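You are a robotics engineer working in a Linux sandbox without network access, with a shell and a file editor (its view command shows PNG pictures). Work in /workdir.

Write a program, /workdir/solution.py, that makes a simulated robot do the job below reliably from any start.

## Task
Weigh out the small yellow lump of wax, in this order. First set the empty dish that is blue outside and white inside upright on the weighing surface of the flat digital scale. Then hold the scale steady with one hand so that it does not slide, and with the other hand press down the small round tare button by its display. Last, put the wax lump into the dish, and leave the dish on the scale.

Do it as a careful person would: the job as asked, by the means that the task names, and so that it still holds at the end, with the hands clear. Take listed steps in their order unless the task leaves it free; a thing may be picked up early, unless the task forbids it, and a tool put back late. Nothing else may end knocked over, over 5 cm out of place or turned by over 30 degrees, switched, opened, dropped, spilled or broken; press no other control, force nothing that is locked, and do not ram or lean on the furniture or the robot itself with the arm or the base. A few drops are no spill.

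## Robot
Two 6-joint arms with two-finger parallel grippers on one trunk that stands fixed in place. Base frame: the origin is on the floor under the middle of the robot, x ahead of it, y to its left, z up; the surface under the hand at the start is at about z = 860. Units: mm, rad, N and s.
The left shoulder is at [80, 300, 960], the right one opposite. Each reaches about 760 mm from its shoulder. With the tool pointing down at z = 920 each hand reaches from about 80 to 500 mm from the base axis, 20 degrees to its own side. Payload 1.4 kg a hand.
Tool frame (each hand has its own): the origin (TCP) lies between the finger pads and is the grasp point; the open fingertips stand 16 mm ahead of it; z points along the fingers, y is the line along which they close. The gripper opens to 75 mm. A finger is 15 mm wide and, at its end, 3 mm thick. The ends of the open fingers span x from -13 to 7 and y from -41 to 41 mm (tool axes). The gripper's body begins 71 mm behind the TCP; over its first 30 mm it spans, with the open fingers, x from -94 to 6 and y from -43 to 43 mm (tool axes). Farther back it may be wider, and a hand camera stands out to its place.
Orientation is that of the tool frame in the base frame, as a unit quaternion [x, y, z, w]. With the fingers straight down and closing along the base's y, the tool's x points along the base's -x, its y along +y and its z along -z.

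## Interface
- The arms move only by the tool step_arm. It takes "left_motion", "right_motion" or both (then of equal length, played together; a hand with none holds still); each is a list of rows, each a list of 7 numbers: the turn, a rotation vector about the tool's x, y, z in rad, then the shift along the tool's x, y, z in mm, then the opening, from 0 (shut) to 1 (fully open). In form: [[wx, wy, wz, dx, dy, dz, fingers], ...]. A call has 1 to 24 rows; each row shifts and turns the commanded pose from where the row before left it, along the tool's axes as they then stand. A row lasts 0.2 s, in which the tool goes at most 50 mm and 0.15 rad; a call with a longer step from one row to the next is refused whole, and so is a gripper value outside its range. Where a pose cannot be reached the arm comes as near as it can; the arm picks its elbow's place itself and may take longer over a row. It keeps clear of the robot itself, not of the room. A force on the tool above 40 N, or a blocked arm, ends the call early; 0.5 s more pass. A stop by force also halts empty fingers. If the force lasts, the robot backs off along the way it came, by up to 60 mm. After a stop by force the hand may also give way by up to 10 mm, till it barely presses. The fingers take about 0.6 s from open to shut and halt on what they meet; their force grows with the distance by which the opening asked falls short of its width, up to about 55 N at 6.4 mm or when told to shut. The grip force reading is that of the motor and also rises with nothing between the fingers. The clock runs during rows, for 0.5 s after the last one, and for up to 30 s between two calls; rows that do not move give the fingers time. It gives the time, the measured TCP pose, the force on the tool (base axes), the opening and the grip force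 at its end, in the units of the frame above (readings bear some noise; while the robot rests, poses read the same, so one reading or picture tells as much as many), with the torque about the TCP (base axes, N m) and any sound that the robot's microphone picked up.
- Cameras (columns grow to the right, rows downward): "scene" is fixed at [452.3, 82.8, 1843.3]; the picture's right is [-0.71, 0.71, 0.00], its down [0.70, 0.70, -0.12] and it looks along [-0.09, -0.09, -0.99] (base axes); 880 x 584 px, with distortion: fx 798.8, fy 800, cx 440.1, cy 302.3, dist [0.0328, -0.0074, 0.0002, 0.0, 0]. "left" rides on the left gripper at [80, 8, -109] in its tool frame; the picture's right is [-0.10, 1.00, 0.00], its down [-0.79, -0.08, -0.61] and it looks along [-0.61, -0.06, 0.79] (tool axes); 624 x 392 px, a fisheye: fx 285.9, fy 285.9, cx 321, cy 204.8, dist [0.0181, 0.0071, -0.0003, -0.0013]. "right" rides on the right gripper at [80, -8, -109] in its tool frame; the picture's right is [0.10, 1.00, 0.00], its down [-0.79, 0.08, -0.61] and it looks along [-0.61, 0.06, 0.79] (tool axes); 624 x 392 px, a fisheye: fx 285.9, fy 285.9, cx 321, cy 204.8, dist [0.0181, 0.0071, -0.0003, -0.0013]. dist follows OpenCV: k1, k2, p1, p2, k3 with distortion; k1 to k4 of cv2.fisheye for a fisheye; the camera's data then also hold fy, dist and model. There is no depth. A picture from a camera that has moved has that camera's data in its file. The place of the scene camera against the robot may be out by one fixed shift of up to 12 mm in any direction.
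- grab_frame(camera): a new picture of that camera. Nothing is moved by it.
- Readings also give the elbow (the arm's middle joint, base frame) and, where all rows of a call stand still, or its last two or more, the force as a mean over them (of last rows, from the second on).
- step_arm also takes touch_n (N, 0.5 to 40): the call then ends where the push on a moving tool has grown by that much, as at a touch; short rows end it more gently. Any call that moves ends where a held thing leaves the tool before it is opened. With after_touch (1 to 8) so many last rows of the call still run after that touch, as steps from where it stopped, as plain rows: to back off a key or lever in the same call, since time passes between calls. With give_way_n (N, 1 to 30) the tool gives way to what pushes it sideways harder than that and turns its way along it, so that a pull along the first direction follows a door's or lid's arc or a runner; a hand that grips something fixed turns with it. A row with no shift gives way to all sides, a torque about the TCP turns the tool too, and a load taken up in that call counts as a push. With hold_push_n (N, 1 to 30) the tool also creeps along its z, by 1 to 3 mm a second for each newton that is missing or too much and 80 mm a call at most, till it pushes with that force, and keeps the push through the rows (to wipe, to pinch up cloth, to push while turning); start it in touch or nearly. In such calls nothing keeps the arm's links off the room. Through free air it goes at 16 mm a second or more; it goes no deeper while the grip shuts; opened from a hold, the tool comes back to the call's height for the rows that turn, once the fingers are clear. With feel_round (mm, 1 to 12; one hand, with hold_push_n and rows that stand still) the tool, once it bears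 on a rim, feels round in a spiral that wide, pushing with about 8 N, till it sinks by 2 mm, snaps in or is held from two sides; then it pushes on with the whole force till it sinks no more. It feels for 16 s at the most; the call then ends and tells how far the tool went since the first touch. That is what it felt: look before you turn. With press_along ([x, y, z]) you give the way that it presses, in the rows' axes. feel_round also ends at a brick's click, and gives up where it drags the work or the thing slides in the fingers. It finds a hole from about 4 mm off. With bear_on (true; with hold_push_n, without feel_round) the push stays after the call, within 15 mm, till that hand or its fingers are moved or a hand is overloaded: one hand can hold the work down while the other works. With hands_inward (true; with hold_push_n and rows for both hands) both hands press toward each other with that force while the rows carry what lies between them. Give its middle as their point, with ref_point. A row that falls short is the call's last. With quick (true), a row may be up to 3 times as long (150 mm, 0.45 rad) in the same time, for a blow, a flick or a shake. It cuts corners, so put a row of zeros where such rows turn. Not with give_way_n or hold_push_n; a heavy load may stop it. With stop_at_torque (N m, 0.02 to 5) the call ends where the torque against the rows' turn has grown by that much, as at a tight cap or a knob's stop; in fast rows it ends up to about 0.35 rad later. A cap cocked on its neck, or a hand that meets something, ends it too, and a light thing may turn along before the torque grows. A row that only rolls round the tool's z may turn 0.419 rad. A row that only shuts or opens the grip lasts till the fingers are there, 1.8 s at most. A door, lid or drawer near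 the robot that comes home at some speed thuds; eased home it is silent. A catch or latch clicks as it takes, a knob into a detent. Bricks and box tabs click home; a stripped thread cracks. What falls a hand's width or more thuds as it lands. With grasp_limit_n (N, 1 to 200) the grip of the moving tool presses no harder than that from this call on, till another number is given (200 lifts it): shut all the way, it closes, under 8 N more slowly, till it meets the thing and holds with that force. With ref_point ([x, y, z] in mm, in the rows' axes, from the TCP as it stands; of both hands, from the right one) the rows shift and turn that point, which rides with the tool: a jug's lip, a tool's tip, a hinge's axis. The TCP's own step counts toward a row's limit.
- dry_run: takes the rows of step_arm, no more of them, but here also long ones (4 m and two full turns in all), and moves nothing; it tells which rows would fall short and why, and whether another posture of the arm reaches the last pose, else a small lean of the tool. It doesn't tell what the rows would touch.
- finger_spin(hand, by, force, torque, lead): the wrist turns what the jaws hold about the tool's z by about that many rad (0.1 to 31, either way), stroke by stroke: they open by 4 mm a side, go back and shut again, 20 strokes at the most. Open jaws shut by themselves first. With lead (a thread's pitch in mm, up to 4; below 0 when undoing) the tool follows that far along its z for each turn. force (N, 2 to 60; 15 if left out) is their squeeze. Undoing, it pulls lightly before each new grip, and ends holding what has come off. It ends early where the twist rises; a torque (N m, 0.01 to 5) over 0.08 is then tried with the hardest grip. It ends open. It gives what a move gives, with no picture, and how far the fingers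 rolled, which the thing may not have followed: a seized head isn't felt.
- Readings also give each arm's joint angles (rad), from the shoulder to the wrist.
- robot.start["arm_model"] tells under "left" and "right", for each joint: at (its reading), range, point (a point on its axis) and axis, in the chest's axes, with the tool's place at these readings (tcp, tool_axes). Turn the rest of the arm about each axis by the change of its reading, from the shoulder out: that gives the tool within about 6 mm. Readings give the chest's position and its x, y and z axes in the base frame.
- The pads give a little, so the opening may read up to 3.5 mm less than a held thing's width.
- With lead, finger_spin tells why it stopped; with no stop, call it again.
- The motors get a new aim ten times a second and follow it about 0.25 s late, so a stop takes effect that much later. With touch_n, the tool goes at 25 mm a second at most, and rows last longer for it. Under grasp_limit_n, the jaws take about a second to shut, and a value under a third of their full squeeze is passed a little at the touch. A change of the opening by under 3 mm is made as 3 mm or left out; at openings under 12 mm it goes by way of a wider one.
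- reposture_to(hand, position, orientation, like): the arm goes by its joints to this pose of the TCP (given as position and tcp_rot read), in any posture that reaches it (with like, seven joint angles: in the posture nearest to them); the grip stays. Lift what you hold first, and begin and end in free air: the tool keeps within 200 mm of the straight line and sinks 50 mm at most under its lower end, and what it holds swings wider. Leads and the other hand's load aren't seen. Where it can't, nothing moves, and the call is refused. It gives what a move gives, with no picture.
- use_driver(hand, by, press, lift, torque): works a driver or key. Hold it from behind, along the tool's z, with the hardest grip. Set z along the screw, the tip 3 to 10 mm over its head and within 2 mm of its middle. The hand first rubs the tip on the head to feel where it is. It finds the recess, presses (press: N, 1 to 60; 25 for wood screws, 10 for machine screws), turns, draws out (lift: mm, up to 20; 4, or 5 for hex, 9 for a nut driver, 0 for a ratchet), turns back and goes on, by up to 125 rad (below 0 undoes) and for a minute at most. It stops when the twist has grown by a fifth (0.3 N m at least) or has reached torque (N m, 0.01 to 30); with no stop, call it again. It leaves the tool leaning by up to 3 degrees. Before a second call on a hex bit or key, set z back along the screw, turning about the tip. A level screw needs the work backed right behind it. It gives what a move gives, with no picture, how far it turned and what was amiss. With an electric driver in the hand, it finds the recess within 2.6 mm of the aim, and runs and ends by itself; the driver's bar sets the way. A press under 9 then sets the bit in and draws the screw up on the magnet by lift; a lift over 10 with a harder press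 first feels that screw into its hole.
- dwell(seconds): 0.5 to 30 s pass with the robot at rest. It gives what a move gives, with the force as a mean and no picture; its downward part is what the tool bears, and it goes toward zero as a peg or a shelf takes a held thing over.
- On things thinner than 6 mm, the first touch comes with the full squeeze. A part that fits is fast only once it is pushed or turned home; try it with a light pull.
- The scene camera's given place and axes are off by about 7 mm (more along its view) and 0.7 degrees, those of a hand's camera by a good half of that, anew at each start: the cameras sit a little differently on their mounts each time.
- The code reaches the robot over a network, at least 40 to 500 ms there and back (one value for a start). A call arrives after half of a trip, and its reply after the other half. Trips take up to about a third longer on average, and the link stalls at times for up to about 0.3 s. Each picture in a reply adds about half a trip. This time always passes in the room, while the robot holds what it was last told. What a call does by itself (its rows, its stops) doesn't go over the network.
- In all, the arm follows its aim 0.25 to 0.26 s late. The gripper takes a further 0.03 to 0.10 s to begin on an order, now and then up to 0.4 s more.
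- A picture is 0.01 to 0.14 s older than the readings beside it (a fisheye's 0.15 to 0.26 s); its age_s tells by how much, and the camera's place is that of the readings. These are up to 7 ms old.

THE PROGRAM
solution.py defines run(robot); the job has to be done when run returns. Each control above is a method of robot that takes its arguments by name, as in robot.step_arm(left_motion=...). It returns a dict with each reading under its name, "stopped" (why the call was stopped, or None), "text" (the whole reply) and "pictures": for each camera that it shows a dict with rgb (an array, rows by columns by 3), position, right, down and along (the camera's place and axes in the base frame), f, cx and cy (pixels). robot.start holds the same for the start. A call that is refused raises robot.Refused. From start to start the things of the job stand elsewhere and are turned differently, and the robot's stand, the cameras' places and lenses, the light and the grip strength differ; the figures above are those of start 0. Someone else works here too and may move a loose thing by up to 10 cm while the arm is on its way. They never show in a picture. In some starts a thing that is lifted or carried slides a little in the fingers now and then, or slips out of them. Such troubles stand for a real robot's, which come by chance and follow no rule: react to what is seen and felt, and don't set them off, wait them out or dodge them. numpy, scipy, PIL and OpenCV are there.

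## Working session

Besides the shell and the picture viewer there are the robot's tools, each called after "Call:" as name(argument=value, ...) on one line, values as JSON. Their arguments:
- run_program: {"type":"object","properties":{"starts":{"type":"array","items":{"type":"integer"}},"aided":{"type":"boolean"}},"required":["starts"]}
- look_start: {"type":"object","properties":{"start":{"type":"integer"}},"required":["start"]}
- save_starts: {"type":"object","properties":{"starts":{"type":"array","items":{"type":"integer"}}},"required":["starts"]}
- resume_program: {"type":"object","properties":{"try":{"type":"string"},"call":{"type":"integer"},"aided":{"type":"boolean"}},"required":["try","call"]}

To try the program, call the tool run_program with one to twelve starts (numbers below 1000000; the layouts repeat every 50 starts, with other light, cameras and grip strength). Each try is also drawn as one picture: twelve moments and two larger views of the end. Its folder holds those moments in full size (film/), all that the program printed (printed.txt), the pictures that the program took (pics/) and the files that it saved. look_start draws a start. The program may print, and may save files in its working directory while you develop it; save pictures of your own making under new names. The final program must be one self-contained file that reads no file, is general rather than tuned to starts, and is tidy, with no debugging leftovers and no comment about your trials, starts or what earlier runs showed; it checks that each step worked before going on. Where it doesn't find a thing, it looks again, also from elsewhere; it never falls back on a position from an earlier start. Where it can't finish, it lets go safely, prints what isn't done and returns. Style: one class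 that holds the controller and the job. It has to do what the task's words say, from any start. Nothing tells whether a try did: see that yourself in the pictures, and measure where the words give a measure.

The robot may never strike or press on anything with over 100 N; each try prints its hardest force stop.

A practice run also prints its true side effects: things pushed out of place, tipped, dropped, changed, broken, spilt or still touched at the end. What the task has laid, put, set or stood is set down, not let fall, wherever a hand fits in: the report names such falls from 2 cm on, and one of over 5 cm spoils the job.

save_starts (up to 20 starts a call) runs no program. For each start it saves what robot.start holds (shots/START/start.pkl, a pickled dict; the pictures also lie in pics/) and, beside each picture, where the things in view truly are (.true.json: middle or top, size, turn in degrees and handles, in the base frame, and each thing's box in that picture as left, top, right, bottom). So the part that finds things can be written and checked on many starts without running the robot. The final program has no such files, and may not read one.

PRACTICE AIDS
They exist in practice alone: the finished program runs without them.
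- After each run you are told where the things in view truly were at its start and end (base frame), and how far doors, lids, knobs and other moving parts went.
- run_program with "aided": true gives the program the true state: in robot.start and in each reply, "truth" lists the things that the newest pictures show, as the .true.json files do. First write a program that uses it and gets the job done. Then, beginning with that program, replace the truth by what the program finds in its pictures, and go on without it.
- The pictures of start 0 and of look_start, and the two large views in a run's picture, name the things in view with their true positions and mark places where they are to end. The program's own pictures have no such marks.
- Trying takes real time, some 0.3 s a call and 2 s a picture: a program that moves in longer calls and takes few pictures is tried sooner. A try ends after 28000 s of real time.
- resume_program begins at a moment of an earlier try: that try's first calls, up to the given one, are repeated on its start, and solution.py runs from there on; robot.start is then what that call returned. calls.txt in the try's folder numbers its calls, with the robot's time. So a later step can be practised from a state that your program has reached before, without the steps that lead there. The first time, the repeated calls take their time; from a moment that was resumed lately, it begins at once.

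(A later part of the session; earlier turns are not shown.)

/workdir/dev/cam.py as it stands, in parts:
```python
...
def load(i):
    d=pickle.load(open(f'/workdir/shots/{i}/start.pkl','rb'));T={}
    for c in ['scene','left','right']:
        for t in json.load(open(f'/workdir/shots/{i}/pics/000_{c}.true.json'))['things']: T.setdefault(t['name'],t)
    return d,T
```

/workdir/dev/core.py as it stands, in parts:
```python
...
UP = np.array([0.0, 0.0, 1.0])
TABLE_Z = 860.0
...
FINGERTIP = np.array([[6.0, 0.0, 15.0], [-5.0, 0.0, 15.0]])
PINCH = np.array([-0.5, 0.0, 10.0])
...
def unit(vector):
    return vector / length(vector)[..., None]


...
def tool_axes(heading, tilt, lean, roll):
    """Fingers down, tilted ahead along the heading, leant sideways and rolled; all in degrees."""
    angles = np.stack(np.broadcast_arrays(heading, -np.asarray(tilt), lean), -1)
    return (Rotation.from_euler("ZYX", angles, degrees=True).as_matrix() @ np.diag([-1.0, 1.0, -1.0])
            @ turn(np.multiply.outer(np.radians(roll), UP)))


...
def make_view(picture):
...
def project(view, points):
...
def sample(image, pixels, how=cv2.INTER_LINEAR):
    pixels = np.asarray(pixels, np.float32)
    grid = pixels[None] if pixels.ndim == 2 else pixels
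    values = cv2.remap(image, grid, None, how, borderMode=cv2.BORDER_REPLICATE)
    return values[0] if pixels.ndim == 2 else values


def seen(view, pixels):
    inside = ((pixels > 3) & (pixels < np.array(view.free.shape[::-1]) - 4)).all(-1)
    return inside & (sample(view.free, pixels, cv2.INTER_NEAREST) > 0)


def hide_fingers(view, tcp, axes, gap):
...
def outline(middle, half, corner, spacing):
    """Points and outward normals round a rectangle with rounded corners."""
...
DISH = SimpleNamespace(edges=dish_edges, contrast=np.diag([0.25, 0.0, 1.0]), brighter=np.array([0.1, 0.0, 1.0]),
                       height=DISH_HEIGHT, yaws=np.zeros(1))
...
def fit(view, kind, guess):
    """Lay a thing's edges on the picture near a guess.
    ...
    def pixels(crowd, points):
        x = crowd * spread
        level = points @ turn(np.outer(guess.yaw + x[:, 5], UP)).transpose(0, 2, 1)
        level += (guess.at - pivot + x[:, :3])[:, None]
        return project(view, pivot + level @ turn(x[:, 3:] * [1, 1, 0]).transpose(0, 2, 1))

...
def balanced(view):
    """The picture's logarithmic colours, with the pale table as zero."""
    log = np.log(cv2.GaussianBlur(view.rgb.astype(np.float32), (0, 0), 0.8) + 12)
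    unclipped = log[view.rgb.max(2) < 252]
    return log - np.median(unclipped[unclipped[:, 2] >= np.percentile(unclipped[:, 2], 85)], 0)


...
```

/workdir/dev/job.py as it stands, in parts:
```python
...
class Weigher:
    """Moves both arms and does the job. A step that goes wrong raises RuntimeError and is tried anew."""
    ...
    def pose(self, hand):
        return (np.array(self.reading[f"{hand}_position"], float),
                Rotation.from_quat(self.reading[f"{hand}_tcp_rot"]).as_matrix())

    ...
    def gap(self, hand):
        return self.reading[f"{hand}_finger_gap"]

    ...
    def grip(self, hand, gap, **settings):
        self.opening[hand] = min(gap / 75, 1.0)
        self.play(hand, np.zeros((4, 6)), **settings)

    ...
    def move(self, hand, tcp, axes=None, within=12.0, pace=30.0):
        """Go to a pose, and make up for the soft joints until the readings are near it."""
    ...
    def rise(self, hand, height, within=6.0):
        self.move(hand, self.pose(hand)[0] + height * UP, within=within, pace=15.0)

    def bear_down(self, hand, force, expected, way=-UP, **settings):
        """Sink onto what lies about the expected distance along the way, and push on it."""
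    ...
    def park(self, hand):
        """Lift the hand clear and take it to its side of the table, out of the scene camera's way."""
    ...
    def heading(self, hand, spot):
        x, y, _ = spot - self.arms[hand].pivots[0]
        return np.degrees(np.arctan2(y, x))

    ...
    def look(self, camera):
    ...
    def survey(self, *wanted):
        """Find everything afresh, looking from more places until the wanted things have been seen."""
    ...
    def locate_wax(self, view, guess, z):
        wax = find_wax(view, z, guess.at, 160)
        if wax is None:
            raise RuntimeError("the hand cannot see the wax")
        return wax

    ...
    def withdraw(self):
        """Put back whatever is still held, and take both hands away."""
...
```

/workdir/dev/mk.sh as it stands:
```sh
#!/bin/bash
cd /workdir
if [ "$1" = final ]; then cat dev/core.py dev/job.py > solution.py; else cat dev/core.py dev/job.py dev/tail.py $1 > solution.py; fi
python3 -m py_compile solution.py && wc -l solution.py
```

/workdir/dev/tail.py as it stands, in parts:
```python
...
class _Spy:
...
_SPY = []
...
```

View /workdir/viz/a.png

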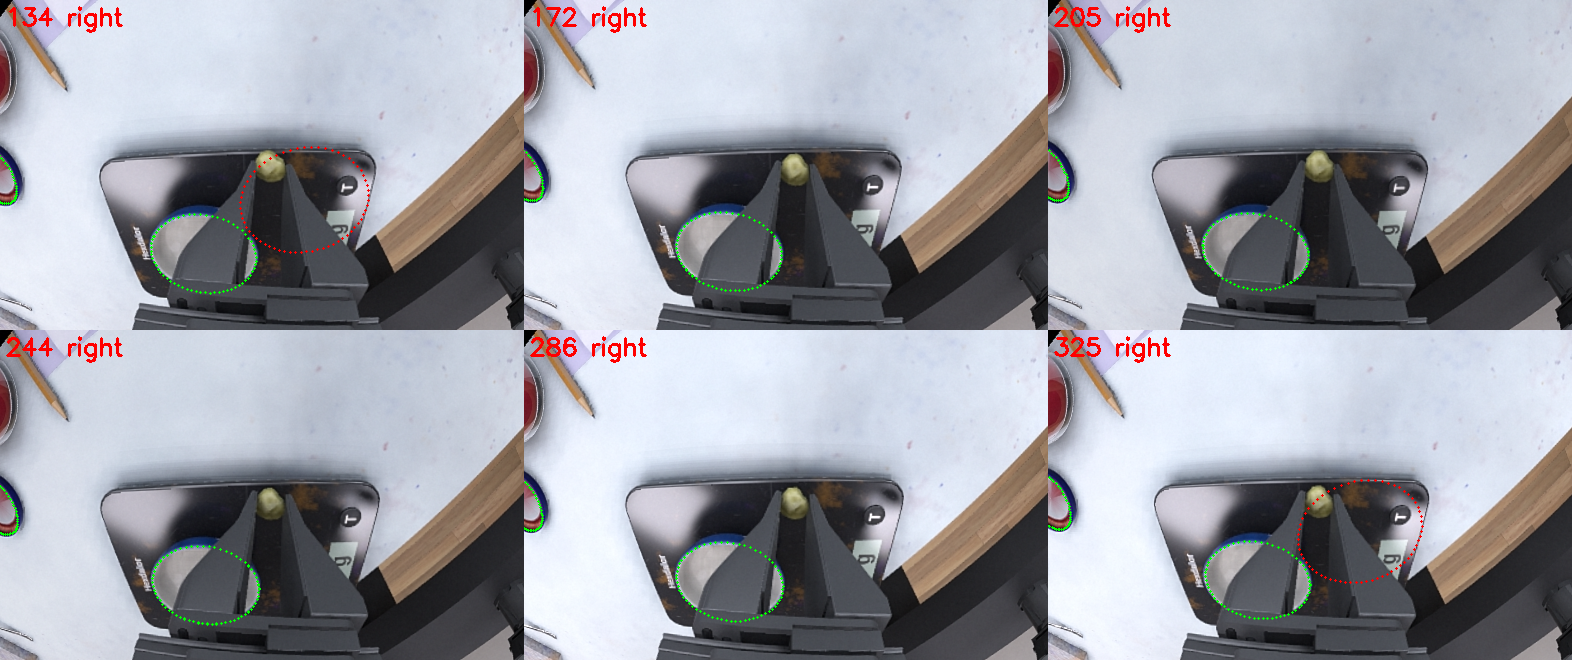

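```bash
cd /workdir; cat > dev/exp12.py <<'E'

def run(robot):
    _SPY.append(_Spy(robot)); W=Weigher(_SPY[0]); h='right'
    try:
        W.withdraw(); W.survey("scale","dish","wax")
        W.grip(h,40); wax=W.wax
        tilt=24
        axes=tool_axes(W.heading(h,wax.at),tilt,0,0)
        def plan(w): return SimpleNamespace(tcp=np.r_[w.at[:2],TABLE_Z]-(axes@PINCH)*[1,1,0]-min(FINGERTIP@axes[2])*UP,axes=axes)
        back=unit(axes[:,0]*[1,1,0]); bias=np.zeros(3)
        for k,(goal,var) in enumerate(product((6,-3,8,-5,10,-7,2),'AB')):
                W.grip(h,40)
                W.move(h,plan(wax).tcp+30*UP,axes,within=6.)
                wax=W.locate_wax(W.look(h),wax,865)
                over=plan(wax).tcp+16*UP+(2-goal)*back+bias
                for _ in range(3):
                    W.move(h,over,axes,within=2.5,pace=10.); over=W.pose(h)[0]
                    W.bear_down(h,1,16); W.grip(h,27)
                    tcp,R=W.pose(h); v=W.look(h); z=tcp[2]+min(FINGERTIP@R[2])
                    a=(W.locate_wax(v,wax,z).at-tcp)@R
                    if abs(a[0]-goal)<1.3 and abs(a[1])<4.5: break
                    fix=(a[0]-goal)/.91*back+a[1]*R[:,1]*[1,1,0]; over=over+fix; bias+=fix/2
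                    W.grip(h,40); W.rise(h,14)
                g0=g1=0
                try:
                    if var=='A': W.grip(h,0,grasp_limit_n=8)
                    else: W.grip(h,0,grasp_limit_n=3,hold_push_n=1,press_along=[float(x) for x in -UP@R])
                    g0=W.gap(h); dz=W.pose(h)[0][2]-tcp[2]
                    if g0>3:
                        W.grip(h,0,grasp_limit_n=8)
                        W.move(h,tcp+12*UP,within=8.,pace=16.); W.grip(h,0); g1=W.gap(h)
                        W.bear_down(h,1,12)
                except RuntimeError as e: pass
                W.grip(h,40); W.rise(h,25)
                w=W.locate_wax(W.look(h),wax,865)
                print(var,a[:2],g0,g1,'dz%.1f'%dz,'%.0f'%((w.at-wax.at)@back),file=_G,flush=True); wax=w
    except Exception: print(_tb.format_exc()[-300:])
    _pickle.dump(_LOG, open('log.pkl', 'wb'))
_G=open('res.txt','w')
E
dev/mk.sh dev/exp12.py
cat > dev/pics.py <<'E'
import sys,pickle,glob,json,re,numpy as np,cv2
sys.path.insert(0,'dev')
from core import *
np.set_printoptions(precision=2,suppress=True,linewidth=200)
def pic(name):
    d=json.load(open(name[:-4]+'.json'));d['rgb']=cv2.imread(name)[...,::-1].copy();return d
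def looks(pre):
    run=glob.glob('runs/'+pre+'*')[0];L=pickle.load(open(run+'/log.pkl','rb'))
    ls=[e for e in L if e[0]=='look'];files=sorted(glob.glob(run+'/pics/*.png'));files=files[len(files)-len(ls):]
    sh=re.findall(r'camera_shift  -> \[(.*)\]',open(run+'/trace.txt').read())
    shift={h:np.array(s.split(),float) for h,s in zip(('left','right'),sh)}
    def get(n):
        e,f=[(e,f) for e,f in zip(ls,files) if e[1]==n][0];v=make_view(pic(f));h=e[2]
        if h!='scene':
            r=e[3];tcp=np.array(r[h+'_position']);R=Rotation.from_quat(r[h+'_tcp_rot']).as_matrix()
            v.at+=R@shift[h];hide_fingers(v,tcp,R,r[h+'_finger_gap']);v.tip=tcp+R@FINGERTIP[0]
        return v,{t['name']:t for t in e[4] or []}
    return get,[e[1] for e in ls]
E
python3 - <<'E'
import sys;sys.path.insert(0,'dev')
from pics import *
get,_=looks('027_start72')
for n in (134,172,244):
    v,T=get(n);d=fit(v,DISH,SimpleNamespace(at=np.array([487,-112,909.]),yaw=0.))
    c=balanced(v)
    def on(*rings):
        p=d.pixels(np.vstack([outline(z*UP,[r,r],r,3)[0] for r,z in rings]));return sample(c,p)[seen(v,p)]
    i,o=on((16,0),(24,0),(30,0)),on((41.5,0),(43,0),(41,-4),(39,-9))
    print(d.share,len(i),len(o),np.median(i,0),np.percentile(o[:,0]-o[:,2],5))
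E
```

```text
1114 solution.py
1.0 13 157 [-0.29 -0.35 -0.39] -1.101448
1.0 14 166 [-0.33 -0.39 -0.43] -1.0636967
0.9354838709677419 11 163 [-0.32 -0.37 -0.41] -1.1167727
```

Call:
run_program(starts=[0,17,27,1])

```text
start 0: the program ran to its end; ended at 437 s after 268 calls; force stops 0; side effects: none; picture: runs/029_start0/film.png
truly, at the start (base frame, mm): weighing dish middle [492.0, 168.0, 875.0], turned 171.0 degrees; pigment scale pan top [518.0, -23.0, 878.0], turned -95.0 degrees; pigment scale middle [500.0, -21.0, 869.0], turned -95.0 degrees; pigment scale tare button middle [409.0, -68.0, 879.0], slid to -0.0 (shut 0.0, open 2.0); wax lump middle [504.0, -311.0, 865.0], turned -34.0 degrees; white tissue middle [747.0, -174.0, 861.0], its own corners [[718.0, -100.0, 861.0], [677.0, -212.0, 860.0], [775.0, -248.0, 860.0], [816.0, -136.0, 862.0]], 100% lying open; pigment spoon middle [750.0, 325.0, 867.0], turned 5.0 degrees; lilac tissue middle [749.0, -153.0, 860.0], its own corners [[727.0, -76.0, 860.0], [676.0, -184.0, 860.0], [771.0, -229.0, 860.0], [822.0, -121.0, 860.0]], 100% lying open; recipe card middle [480.0, -680.0, 860.0], its own corners [[438.0, -619.0, 860.0], [447.0, -746.0, 860.0], [522.0, -741.0, 860.0], [513.0, -614.0, 860.0]], 100% lying open; batch stamp middle [630.0, -620.0, 899.0], turned -90.0 degrees; birch painting panel middle [780.0, -420.0, 869.0], turned -94.0 degrees; navy jar lid middle [784.0, 181.0, 865.0], turned -90.0 degrees; granite grinding slab middle [765.0, 485.0, 870.0], turned -87.0 degrees; red-stained jar lid middle [747.0, 63.0, 865.0], turned 90.0 degrees; pencil middle [771.0, -92.0, 863.0], turned 157.0 degrees
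truly, at the end (base frame, mm): weighing dish middle [492.0, 168.0, 875.0], turned 171.0 degrees; pigment scale pan top [518.0, -23.0, 878.0], turned -95.0 degrees; pigment scale middle [500.0, -21.0, 869.0], turned -95.0 degrees; pigment scale tare button middle [409.0, -68.0, 879.0], slid to -0.0 (shut 0.0, open 2.0); wax lump middle [504.0, -278.0, 865.0], turned 19.0 degrees; white tissue middle [747.0, -174.0, 861.0], its own corners [[718.0, -100.0, 861.0], [677.0, -212.0, 860.0], [775.0, -248.0, 860.0], [816.0, -136.0, 862.0]], 100% lying open; lilac tissue middle [749.0, -153.0, 860.0], its own corners [[727.0, -76.0, 860.0], [676.0, -184.0, 860.0], [771.0, -229.0, 860.0], [822.0, -121.0, 860.0]], 100% lying open; birch painting panel middle [780.0, -420.0, 869.0], turned -94.0 degrees; pencil middle [771.0, -92.0, 863.0], turned 157.0 degrees; batch stamp middle [630.0, -620.0, 899.0], turned -90.0 degrees; red pigment jar middle [782.0, -33.0, 917.0], turned -90.0 degrees; recipe card middle [480.0, -680.0, 860.0], its own corners [[438.0, -619.0, 860.0], [447.0, -746.0, 860.0], [522.0, -741.0, 860.0], [513.0, -614.0, 860.0]], 100% lying open; ochre pigment jar middle [844.0, -78.0, 918.0], turned -90.0 degrees; dried dye root middle [852.0, -82.0, 951.0], turned -141.0 degrees; dried dye root middle [856.0, -83.0, 951.0], turned -115.0 degrees; dried dye root middle [862.0, -88.0, 952.0], turned -119.0 degrees
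truly, parts that move: pigment scale tare button slides from 0 (shut) to 2 (open) mm: -0 at the start, -0 to -0 on the way, -0 at the end

start 17: the program ran to its end; ended at 527 s after 324 calls; force stops 0; side effects: none; picture: runs/029_start17/film.png
truly, at the start (base frame, mm): weighing dish middle [592.0, 281.0, 875.0], turned 156.0 degrees; pigment scale pan top [584.0, -36.0, 878.0], turned -83.0 degrees; pigment scale middle [566.0, -38.0, 869.0], turned -83.0 degrees; pigment scale tare button middle [488.0, -104.0, 879.0], slid to -0.0 (shut 0.0, open 2.0); wax lump middle [524.0, -306.0, 865.0], turned 138.0 degrees; recipe card middle [530.0, -680.0, 860.0], its own corners [[488.0, -619.0, 860.0], [497.0, -746.0, 860.0], [572.0, -741.0, 860.0], [563.0, -614.0, 860.0]], 100% lying open; white tissue middle [797.0, -174.0, 861.0], its own corners [[768.0, -100.0, 861.0], [727.0, -212.0, 860.0], [825.0, -248.0, 860.0], [866.0, -136.0, 862.0]], 100% lying open; pigment spoon middle [800.0, 325.0, 867.0], turned 5.0 degrees; lilac tissue middle [799.0, -153.0, 860.0], its own corners [[777.0, -76.0, 860.0], [726.0, -184.0, 860.0], [821.0, -229.0, 860.0], [872.0, -121.0, 860.0]], 100% lying open; batch stamp middle [680.0, -620.0, 899.0], turned -90.0 degrees
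truly, at the end (base frame, mm): weighing dish middle [592.0, 281.0, 875.0], turned 156.0 degrees; pigment scale pan top [584.0, -36.0, 878.0], turned -83.0 degrees; pigment scale middle [566.0, -38.0, 869.0], turned -83.0 degrees; pigment scale tare button middle [488.0, -104.0, 879.0], slid to -0.0 (shut 0.0, open 2.0); wax lump middle [535.0, -297.0, 865.0], turned 173.0 degrees; white tissue middle [797.0, -174.0, 861.0], its own corners [[768.0, -100.0, 861.0], [727.0, -212.0, 860.0], [825.0, -248.0, 860.0], [866.0, -136.0, 862.0]], 100% lying open; lilac tissue middle [799.0, -153.0, 860.0], its own corners [[777.0, -76.0, 860.0], [726.0, -184.0, 860.0], [821.0, -229.0, 860.0], [872.0, -121.0, 860.0]], 100% lying open; birch painting panel middle [830.0, -420.0, 869.0], turned -94.0 degrees; pencil middle [821.0, -92.0, 863.0], turned 157.0 degrees; batch stamp middle [680.0, -620.0, 899.0], turned -90.0 degrees; recipe card middle [530.0, -680.0, 860.0], its own corners [[488.0, -619.0, 860.0], [497.0, -746.0, 860.0], [572.0, -741.0, 860.0], [563.0, -614.0, 860.0]], 100% lying open; red pigment jar middle [832.0, -33.0, 917.0], turned -90.0 degrees; pestle middle [557.0, 829.0, 954.0], turned -34.0 degrees; mortar middle [586.0, 810.0, 905.0], turned -60.0 degrees; ochre pigment jar middle [894.0, -78.0, 918.0], turned -90.0 degrees; dried dye root middle [906.0, -83.0, 951.0], turned -115.0 degrees
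truly, parts that move: pigment scale tare button slides from 0 (shut) to 2 (open) mm: -0 at the start, -0 to -0 on the way, -0 at the end

start 27: the program ran to its end; ended at 510 s after 329 calls; force stops 0; side effects: none; picture: runs/029_start27/film.png
truly, at the start (base frame, mm): weighing dish middle [464.0, 79.0, 875.0], turned -33.0 degrees; pigment scale pan top [543.0, -100.0, 878.0], turned -90.0 degrees; pigment scale middle [525.0, -100.0, 869.0], turned -90.0 degrees; pigment scale tare button middle [439.0, -155.0, 879.0], slid to -0.0 (shut 0.0, open 2.0); wax lump middle [571.0, -383.0, 865.0], turned 2.0 degrees; white tissue middle [747.0, -274.0, 861.0], its own corners [[718.0, -200.0, 861.0], [677.0, -312.0, 860.0], [775.0, -348.0, 860.0], [816.0, -236.0, 862.0]], 100% lying open; lilac tissue middle [749.0, -253.0, 860.0], its own corners [[727.0, -176.0, 860.0], [676.0, -284.0, 860.0], [771.0, -329.0, 860.0], [822.0, -221.0, 860.0]], 100% lying open; granite grinding slab middle [765.0, 385.0, 870.0], turned -87.0 degrees; pigment spoon middle [750.0, 225.0, 867.0], turned 5.0 degrees; porcelain muller middle [685.0, 560.0, 911.0], turned -90.0 degrees; pencil middle [771.0, -192.0, 863.0], turned 157.0 degrees; red pigment jar middle [782.0, -133.0, 917.0], turned -90.0 degrees; mortar middle [536.0, 710.0, 905.0], turned -60.0 degrees; birch painting panel middle [780.0, -520.0, 869.0], turned -94.0 degrees; red-stained jar lid middle [747.0, -37.0, 865.0], turned 90.0 degrees; navy jar lid middle [784.0, 81.0, 865.0], turned -90.0 degrees
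truly, at the end (base frame, mm): weighing dish middle [464.0, 79.0, 875.0], turned -33.0 degrees; pigment scale pan top [543.0, -100.0, 878.0], turned -90.0 degrees; pigment scale middle [525.0, -100.0, 869.0], turned -90.0 degrees; pigment scale tare button middle [439.0, -155.0, 879.0], slid to -0.0 (shut 0.0, open 2.0); wax lump middle [603.0, -369.0, 865.0], turned 30.0 degrees; white tissue middle [747.0, -274.0, 861.0], its own corners [[718.0, -200.0, 861.0], [677.0, -312.0, 860.0], [775.0, -348.0, 860.0], [816.0, -236.0, 862.0]], 100% lying open; lilac tissue middle [749.0, -253.0, 860.0], its own corners [[727.0, -176.0, 860.0], [676.0, -284.0, 860.0], [771.0, -329.0, 860.0], [822.0, -221.0, 860.0]], 100% lying open; birch painting panel middle [780.0, -520.0, 869.0], turned -94.0 degrees; pencil middle [771.0, -192.0, 863.0], turned 157.0 degrees; red pigment jar middle [782.0, -133.0, 917.0], turned -90.0 degrees; ochre pigment jar middle [844.0, -178.0, 918.0], turned -90.0 degrees; mortar middle [536.0, 710.0, 905.0], turned -60.0 degrees; dried dye root middle [856.0, -183.0, 951.0], turned -115.0 degrees; dried dye root middle [862.0, -188.0, 952.0], turned -119.0 degrees; batch stamp middle [630.0, -720.0, 899.0], turned -90.0 degrees; red-stained jar lid middle [747.0, -37.0, 865.0], turned 90.0 degrees
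truly, parts that move: pigment scale tare button slides from 0 (shut) to 2 (open) mm: -0 at the start, -0 to -0 on the way, -0 at the end

start 1: the program ran to its end; ended at 511 s after 320 calls; force stops 0; side effects: none; picture: runs/029_start1/film.png
truly, at the start (base frame, mm): weighing dish middle [650.0, 117.0, 875.0], turned 4.0 degrees; pigment scale pan top [563.0, -110.0, 878.0], turned -112.0 degrees; pigment scale middle [546.0, -103.0, 869.0], turned -112.0 degrees; pigment scale tare button middle [446.0, -121.0, 879.0], slid to -0.0 (shut 0.0, open 2.0); wax lump middle [539.0, -276.0, 865.0], turned 64.0 degrees; white tissue middle [797.0, -224.0, 861.0], its own corners [[768.0, -150.0, 861.0], [727.0, -262.0, 860.0], [825.0, -298.0, 860.0], [866.0, -186.0, 862.0]], 100% lying open; lilac tissue middle [799.0, -203.0, 860.0], its own corners [[777.0, -126.0, 860.0], [726.0, -234.0, 860.0], [821.0, -279.0, 860.0], [872.0, -171.0, 860.0]], 100% lying open; pigment spoon middle [800.0, 275.0, 867.0], turned 5.0 degrees; granite grinding slab middle [815.0, 435.0, 870.0], turned -87.0 degrees
truly, at the end (base frame, mm): weighing dish middle [650.0, 117.0, 875.0], turned 4.0 degrees; pigment scale pan top [563.0, -110.0, 878.0], turned -112.0 degrees; pigment scale middle [546.0, -103.0, 869.0], turned -112.0 degrees; pigment scale tare button middle [446.0, -121.0, 879.0], slid to -0.0 (shut 0.0, open 2.0); wax lump middle [546.0, -262.0, 865.0], turned 156.0 degrees; white tissue middle [797.0, -224.0, 861.0], its own corners [[768.0, -150.0, 861.0], [727.0, -262.0, 860.0], [825.0, -298.0, 860.0], [866.0, -186.0, 862.0]], 100% lying open; lilac tissue middle [799.0, -203.0, 860.0], its own corners [[777.0, -126.0, 860.0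], [726.0, -234.0, 860.0], [821.0, -279.0, 860.0], [872.0, -171.0, 860.0]], 100% lying open; pencil middle [821.0, -142.0, 863.0], turned 157.0 degrees; red pigment jar middle [832.0, -83.0, 917.0], turned -90.0 degrees; birch painting panel middle [830.0, -470.0, 869.0], turned -94.0 degrees; mortar middle [586.0, 760.0, 905.0], turned -60.0 degrees; ochre pigment jar middle [894.0, -128.0, 918.0], turned -90.0 degrees; red-stained jar lid middle [797.0, 13.0, 865.0], turned 90.0 degrees; dried dye root middle [906.0, -133.0, 951.0], turned -115.0 degrees; dried dye root middle [912.0, -138.0, 952.0], turned -119.0 degrees; dried dye root middle [914.0, -128.0, 951.0], turned -80.0 degrees
truly, parts that move: pigment scale tare button slides from 0 (shut) to 2 (open) mm: -0 at the start, -0 to -0 on the way, -0 at the end
```

```bash
cd /workdir; for f in runs/029*/res.txt; do echo $f; sort -t[ -k2 -g $f; done
```

```text
runs/029_start0/res.txt
A [-8.1 -0.2] 0.0 0 dz-0.1 -12
B [-5.8 -0.1] 13.7 0.0 dz0.0 -14
B [-4.  -0.4] 14.4 14.1 dz0.4 -5
A [-3.9  0.2] 14.8 0 dz0.4 -6
B [-3.3 -2.5] 15.2 0.0 dz0.1 -2
A [-2.3 -1.9] 14.4 0 dz-0.1 -8
A [ 0.9 -0.5] 15.2 15.2 dz-0.3 -4
B [1.8 0.7] 15.2 15.2 dz-0.5 -9
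A [ 2.  -1.4] 0.0 0 dz11.3 -1
B [ 6.5 -0.1] 0.0 0 dz-0.5 13
A [ 6.9 -3.3] 0.4 0 dz-0.2 19
B [9.6 0. ] 0.0 0 dz17.7 -2
B [10.3  1.1] 0.0 0 dz-0.7 5
A [11.1 -1.5] 0.0 0 dz-0.1 5
runs/029_start1/res.txt
A [-18.3  -0.2] 0.0 0 dz17.6 1
B [-7.1  2.2] 0.0 0 dz-0.1 -64
A [-0.9 -0.4] 1.0 0 dz15.9 1
B [ 0.3 -3. ] 0.0 0 dz16.1 -2
B [ 0.4 -2. ] 0.0 0 dz16.2 -1
A [ 1.2 -0.2] 13.2 0 dz0.4 -10
A [ 3.  -1.6] 0.0 0 dz16.2 -1
B [ 3.9 -1. ] 0.0 0 dz16.9 -2
B [4.1 2.1] 0.0 0 dz15.3 -2
A [6.  0.1] 0.0 0 dz-0.2 18
A [6.5 0.7] 0.5 0 dz21.4 -3
B [ 8.9 -0.4] 0.0 0 dz-0.7 43
A [ 9.6 -1.6] 0.2 0 dz0.1 2
B [13.7 -2.4] 0.0 0 dz14.2 -2
runs/029_start17/res.txt
B [-6.9  1.5] 0.0 0 dz14.9 -1
B [-6.5  0.6] 13.4 13.2 dz-0.2 -6
B [-4.3  1. ] 14.7 0 dz-0.1 -5
A [-3.7  2.6] 13.7 0.0 dz0.0 -2
A [-2.2 -1.4] 0.0 0 dz15.5 -0
A [-0.8  0.9] 0.0 0 dz14.2 0
B [ 2.5 -0.5] 15.3 15.3 dz-0.1 -7
A [3.2 1.4] 14.9 14.9 dz0.0 -4
A [ 5.  -0.9] 15.8 15.8 dz-0.1 -6
B [6.2 1.8] 16.0 16.0 dz-1.3 -4
B [ 7.3 -0.4] 0.2 0 dz-0.2 8
A [10.9 -1.7] 0.0 0 dz0.2 2
B [11.1 -1.8] 0.0 0 dz-0.2 5
A [13.4 -0.7] 0.0 0 dz17.0 -3
runs/029_start27/res.txt
B [-6.7  0.1] 12.9 0 dz-0.5 -12
A [-6.3 -1.1] 12.9 0 dz-0.2 -1
A [-6.2 -2.5] 0.0 0 dz0.1 -14
B [-5.1 -0.4] 13.2 0 dz0.2 -3
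B [-2.5  1.1] 15.2 0 dz-0.6 -24
A [0.6 0.1] 1.0 0 dz14.2 -4
A [ 1.  -0.4] 13.9 0 dz1.4 -9
A [4.8 1. ] 15.2 15.2 dz0.0 -1
B [ 5.5 -1.2] 0.0 0 dz9.8 -0
B [5.5 0.5] 0.0 0 dz8.4 -0
B [7.1 0.9] 15.2 15.2 dz-0.4 -1
A [ 8.2 -1.4] 0.0 0 dz-0.4 6
B [10.7  0.3] 0.0 0 dz-1.2 3
A [10.9 -1.1] 0.0 0 dz1.8 11
```

```bash
cd /workdir; cat > dev/exp13.py <<'E'

def run(robot):
    _SPY.append(_Spy(robot)); W=Weigher(_SPY[0]); h='right'
    try:
        W.withdraw(); W.survey("scale","dish","wax")
        W.grip(h,40); wax=W.wax
        for tilt in (24,0):
            axes=tool_axes(W.heading(h,wax.at),tilt,0,0)
            def plan(w): return SimpleNamespace(tcp=np.r_[w.at[:2],TABLE_Z]-(axes@PINCH)*[1,1,0]-min(FINGERTIP@axes[2])*UP,axes=axes)
            W.grip(h,40)
            W.move(h,plan(wax).tcp+30*UP,axes,within=6.)
            wax=W.locate_wax(W.look(h),wax,865)
            W.move(h,plan(wax).tcp+16*UP,axes,within=2.5,pace=10.)
            def rep(s):
                tcp,R=W.pose(h); v=W.look(h); z=tcp[2]+min(FINGERTIP@R[2])
                a=(W.locate_wax(v,wax,z).at-tcp)@R
                print(tilt,s,tcp,'zt%.1f'%z,a[:2],W.reading['right_force'],file=_G,flush=True)
            W.bear_down(h,1,16); rep('b1')
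            W.grip(h,27); rep('27')
            W.bear_down(h,1,0); rep('b1')
            W.bear_down(h,4,0); rep('b4')
            W.bear_down(h,4,0,bear_on=True); rep('b4on')
            W.bear_down(h,10,0,bear_on=True); rep('b10on')
            W.bear_down(h,1,0); rep('b1')
            if tilt:
                t=W.pose(h)[0]
                W.move('left',np.array([330,100,960.]))
                ax=tool_axes(-80,35,0,0)
                try:
                    W.move('left',np.array([t[0]-70,t[1]+135,925]),ax); W.look('left')
                except RuntimeError as e: print(e)
                W.park('left')
            W.grip(h,40); W.rise(h,25)
    except Exception: print(_tb.format_exc()[-300:])
    _pickle.dump(_LOG, open('log.pkl', 'wb'))
_G=open('res.txt','w')
E
dev/mk.sh dev/exp13.py
```

```text
1111 solution.py
```

Call:
run_program(starts=[0,20], aided=true)

```text
start 0: the program ran to its end; ended at 102 s after 56 calls; force stops 0; side effects: none; picture: runs/030_start0/film.png
truly, at the start (base frame, mm): weighing dish middle [492.0, 168.0, 875.0], turned 171.0 degrees; pigment scale pan top [518.0, -23.0, 878.0], turned -95.0 degrees; pigment scale middle [500.0, -21.0, 869.0], turned -95.0 degrees; pigment scale tare button middle [409.0, -68.0, 879.0], slid to -0.0 (shut 0.0, open 2.0); wax lump middle [504.0, -311.0, 865.0], turned -34.0 degrees; white tissue middle [747.0, -174.0, 861.0], its own corners [[718.0, -100.0, 861.0], [677.0, -212.0, 860.0], [775.0, -248.0, 860.0], [816.0, -136.0, 862.0]], 100% lying open; pigment spoon middle [750.0, 325.0, 867.0], turned 5.0 degrees; lilac tissue middle [749.0, -153.0, 860.0], its own corners [[727.0, -76.0, 860.0], [676.0, -184.0, 860.0], [771.0, -229.0, 860.0], [822.0, -121.0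, 860.0]], 100% lying open; recipe card middle [480.0, -680.0, 860.0], its own corners [[438.0, -619.0, 860.0], [447.0, -746.0, 860.0], [522.0, -741.0, 860.0], [513.0, -614.0, 860.0]], 100% lying open; batch stamp middle [630.0, -620.0, 899.0], turned -90.0 degrees; birch painting panel middle [780.0, -420.0, 869.0], turned -94.0 degrees; navy jar lid middle [784.0, 181.0, 865.0], turned -90.0 degrees; granite grinding slab middle [765.0, 485.0, 870.0], turned -87.0 degrees; red-stained jar lid middle [747.0, 63.0, 865.0], turned 90.0 degrees; pencil middle [771.0, -92.0, 863.0], turned 157.0 degrees
truly, at the end (base frame, mm): weighing dish middle [492.0, 168.0, 875.0], turned 171.0 degrees; pigment scale pan top [522.0, -108.0, 878.0], turned -93.0 degrees; pigment scale middle [504.0, -107.0, 869.0], turned -93.0 degrees; pigment scale tare button middle [416.0, -157.0, 879.0], slid to -0.0 (shut 0.0, open 2.0); wax lump middle [504.0, -311.0, 865.0], turned -34.0 degrees; white tissue middle [747.0, -174.0, 861.0], its own corners [[718.0, -100.0, 861.0], [677.0, -212.0, 860.0], [775.0, -248.0, 860.0], [816.0, -136.0, 862.0]], 100% lying open; lilac tissue middle [749.0, -153.0, 860.0], its own corners [[727.0, -76.0, 860.0], [676.0, -184.0, 860.0], [771.0, -229.0, 860.0], [822.0, -121.0, 860.0]], 100% lying open; birch painting panel middle [780.0, -420.0, 869.0], turned -94.0 degrees; batch stamp middle [630.0, -620.0, 899.0], turned -90.0 degrees; pencil middle [771.0, -92.0, 863.0], turned 157.0 degrees; recipe card middle [480.0, -680.0, 860.0], its own corners [[438.0, -619.0, 860.0], [447.0, -746.0, 860.0], [522.0, -741.0, 860.0], [513.0, -614.0, 860.0]], 100% lying open; red pigment jar middle [782.0, -33.0, 917.0], turned -90.0 degrees; ochre pigment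 jar middle [844.0, -78.0, 918.0], turned -90.0 degrees; sponge middle [780.0, -620.0, 876.0]; dried dye root middle [852.0, -82.0, 951.0], turned -141.0 degrees; dried dye root middle [856.0, -83.0, 951.0], turned -115.0 degrees
truly, parts that move: pigment scale tare button slides from 0 (shut) to 2 (open) mm: -0 at the start, -0 to -0 on the way, -0 at the end

start 20: the program ran to its end; ended at 97 s after 56 calls; force stops 0; side effects: none; picture: runs/030_start20/film.png
truly, at the start (base frame, mm): weighing dish middle [722.0, 70.0, 875.0], turned -65.0 degrees; pigment scale pan top [607.0, -110.0, 878.0], turned -92.0 degrees; pigment scale middle [589.0, -109.0, 869.0], turned -92.0 degrees; pigment scale tare button middle [501.0, -161.0, 879.0], slid to -0.0 (shut 0.0, open 2.0); wax lump middle [505.0, -377.0, 865.0], turned 42.0 degrees; white tissue middle [797.0, -274.0, 861.0], its own corners [[768.0, -200.0, 861.0], [727.0, -312.0, 860.0], [825.0, -348.0, 860.0], [866.0, -236.0, 862.0]], 100% lying open; lilac tissue middle [799.0, -253.0, 860.0], its own corners [[777.0, -176.0, 860.0], [726.0, -284.0, 860.0], [821.0, -329.0, 860.0], [872.0, -221.0, 860.0]], 100% lying open; porcelain muller middle [735.0, 560.0, 911.0], turned -90.0 degrees; granite grinding slab middle [815.0, 385.0, 870.0], turned -87.0 degrees; pigment spoon middle [800.0, 225.0, 867.0], turned 5.0 degrees; pencil middle [821.0, -192.0, 863.0], turned 157.0 degrees; mortar middle [586.0, 710.0, 905.0], turned -60.0 degrees
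truly, at the end (base frame, mm): weighing dish middle [722.0, 70.0, 875.0], turned -65.0 degrees; pigment scale pan top [607.0, -110.0, 878.0], turned -92.0 degrees; pigment scale middle [589.0, -109.0, 869.0], turned -92.0 degrees; pigment scale tare button middle [501.0, -161.0, 879.0], slid to -0.0 (shut 0.0, open 2.0); wax lump middle [505.0, -378.0, 865.0], turned 41.0 degrees; white tissue middle [797.0, -274.0, 861.0], its own corners [[768.0, -200.0, 861.0], [727.0, -312.0, 860.0], [825.0, -348.0, 860.0], [866.0, -236.0, 862.0]], 100% lying open; lilac tissue middle [799.0, -253.0, 860.0], its own corners [[777.0, -176.0, 860.0], [726.0, -284.0, 860.0], [821.0, -329.0, 860.0], [872.0, -221.0, 860.0]], 100% lying open; birch painting panel middle [830.0, -520.0, 869.0], turned -94.0 degrees; pencil middle [821.0, -192.0, 863.0], turned 157.0 degrees; batch stamp middle [680.0, -720.0, 899.0], turned -90.0 degrees; recipe card middle [530.0, -780.0, 860.0], its own corners [[488.0, -719.0, 860.0], [497.0, -846.0, 860.0], [572.0, -841.0, 860.0], [563.0, -714.0, 860.0]], 100% lying open; red pigment jar middle [832.0, -133.0, 917.0], turned -90.0 degrees; ochre pigment jar middle [894.0, -178.0, 918.0], turned -90.0 degrees; red-stained jar lid middle [797.0, -37.0, 865.0], turned 90.0 degrees
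truly, parts that move: pigment scale tare button slides from 0 (shut) to 2 (open) mm: -0 at the start, -0 to -0 on the way, -0 at the end
```

```bash
cd /workdir; cat runs/030*/res.txt; ls runs/030*/pics/*left.png
```

```text
24 b1 [ 502.8 -307.7  879.5] zt863.4 [ 3.3 -1.4] [1.0, -0.2, 4.3]
24 27 [ 503.  -306.3  879.2] zt863.1 [ 3.  -3.6] [-2.2, 0.5, 2.3]
24 b1 [ 503.  -306.1  879.1] zt863.0 [ 3.2 -3.6] [-1.5, -0.9, 4.9]
24 b4 [ 503.1 -306.1  878.8] zt862.7 [ 3.2 -3.6] [0.0, 0.4, 6.2]
24 b4on [ 503.1 -306.2  878.8] zt862.7 [ 3.6 -3.6] [-0.5, -0.3, 6.4]
24 b10on [ 502.9 -306.1  878.3] zt862.2 [ 3.5 -3.7] [0.4, -0.2, 11.5]
24 b1 [ 502.8 -306.3  878.8] zt862.7 [ 3.5 -3.5] [-1.9, -0.8, 5.3]
0 b1 [ 504.9 -311.6  875.8] zt860.7 [-1.5 -0.5] [7.4, 0.1, 5.7]
0 27 [ 504.5 -312.   875.8] zt860.7 [-1.1  0.3] [-0.8, -0.9, 1.2]
0 b1 [ 504.8 -312.1  875.6] zt860.5 [-1.2  0.2] [3.8, -0.2, 4.9]
0 b4 [ 505.  -312.1  875.6] zt860.5 [-1.   0.3] [5.8, -0.2, 6.6]
0 b4on [ 505.  -312.1  875.6] zt860.5 [-0.9  0.3] [6.4, 0.3, 6.5]
0 b10on [ 504.7 -312.   874.7] zt859.5 [-1.1  0.5] [6.9, 0.8, 11.2]
0 b1 [ 504.5 -311.9  875.1] zt859.9 [-1.  0.] [-7.8, 0.1, 3.7]
24 b1 [ 499.5 -377.3  878.2] zt862.1 [2.3 3.4] [0.6, 0.1, 3.8]
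24 27 [ 499.3 -379.   877.7] zt861.6 [2.3 4.5] [2.4, -1.9, 4.7]
24 b1 [ 499.3 -379.   877.5] zt861.4 [2.1 4.5] [1.3, -0.2, 4.3]
24 b4 [ 499.4 -379.   877.3] zt861.2 [2.2 4.5] [1.7, -0.9, 6.7]
24 b4on [ 499.4 -379.   877.3] zt861.2 [2.4 4.4] [1.4, -1.0, 7.1]
24 b10on [ 499.2 -379.   876.8] zt860.7 [2.2 4.6] [0.9, -1.8, 10.2]
24 b1 [ 499.1 -378.9  877.3] zt861.2 [2.1 4.5] [-3.5, 0.4, 6.1]
0 b1 [ 502.  -379.7  876. ] zt860.9 [-1.7  2.1] [6.9, -1.7, 5.4]
0 27 [ 502.3 -380.1  875.9] zt860.7 [-1.5  2.9] [6.4, -2.1, 4.0]
0 b1 [ 502.3 -380.1  875.9] zt860.7 [-1.4  2.9] [7.7, -0.3, 3.3]
0 b4 [ 502.4 -380.1  875.7] zt860.5 [-1.5  2.9] [10.9, -1.6, 6.9]
0 b4on [ 502.3 -380.1  875.6] zt860.4 [-1.5  3. ] [8.5, -1.4, 5.3]
0 b10on [ 502.4 -380.4  875. ] zt859.8 [-1.2  3.2] [8.1, -1.4, 9.5]
0 b1 [ 502.1 -380.3  875.3] zt860.1 [-1.3  3.2] [-2.0, 0.7, 4.0]
runs/030_start0/pics/000_left.png
runs/030_start0/pics/037_left.png
runs/030_start20/pics/000_left.png
runs/030_start20/pics/037_left.png
```

```bash
cd /workdir; python3 - <<'E'
import sys;sys.path.insert(0,'dev')
from pics import *
o=[]
for s in (0,20):
    v=make_view(pic(f'runs/030_start{s}/pics/037_left.png'))
    c=project(v,np.array([504,-311 if s==0 else -377,875.])).astype(int)
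    o.append(cv2.resize(v.rgb[max(c[1]-40,0):c[1]+40,c[0]-50:c[0]+50],(700,560),interpolation=cv2.INTER_CUBIC))
cv2.imwrite('viz/a.png',np.hstack(o)[...,::-1])
E
```

```text
(no output)
```

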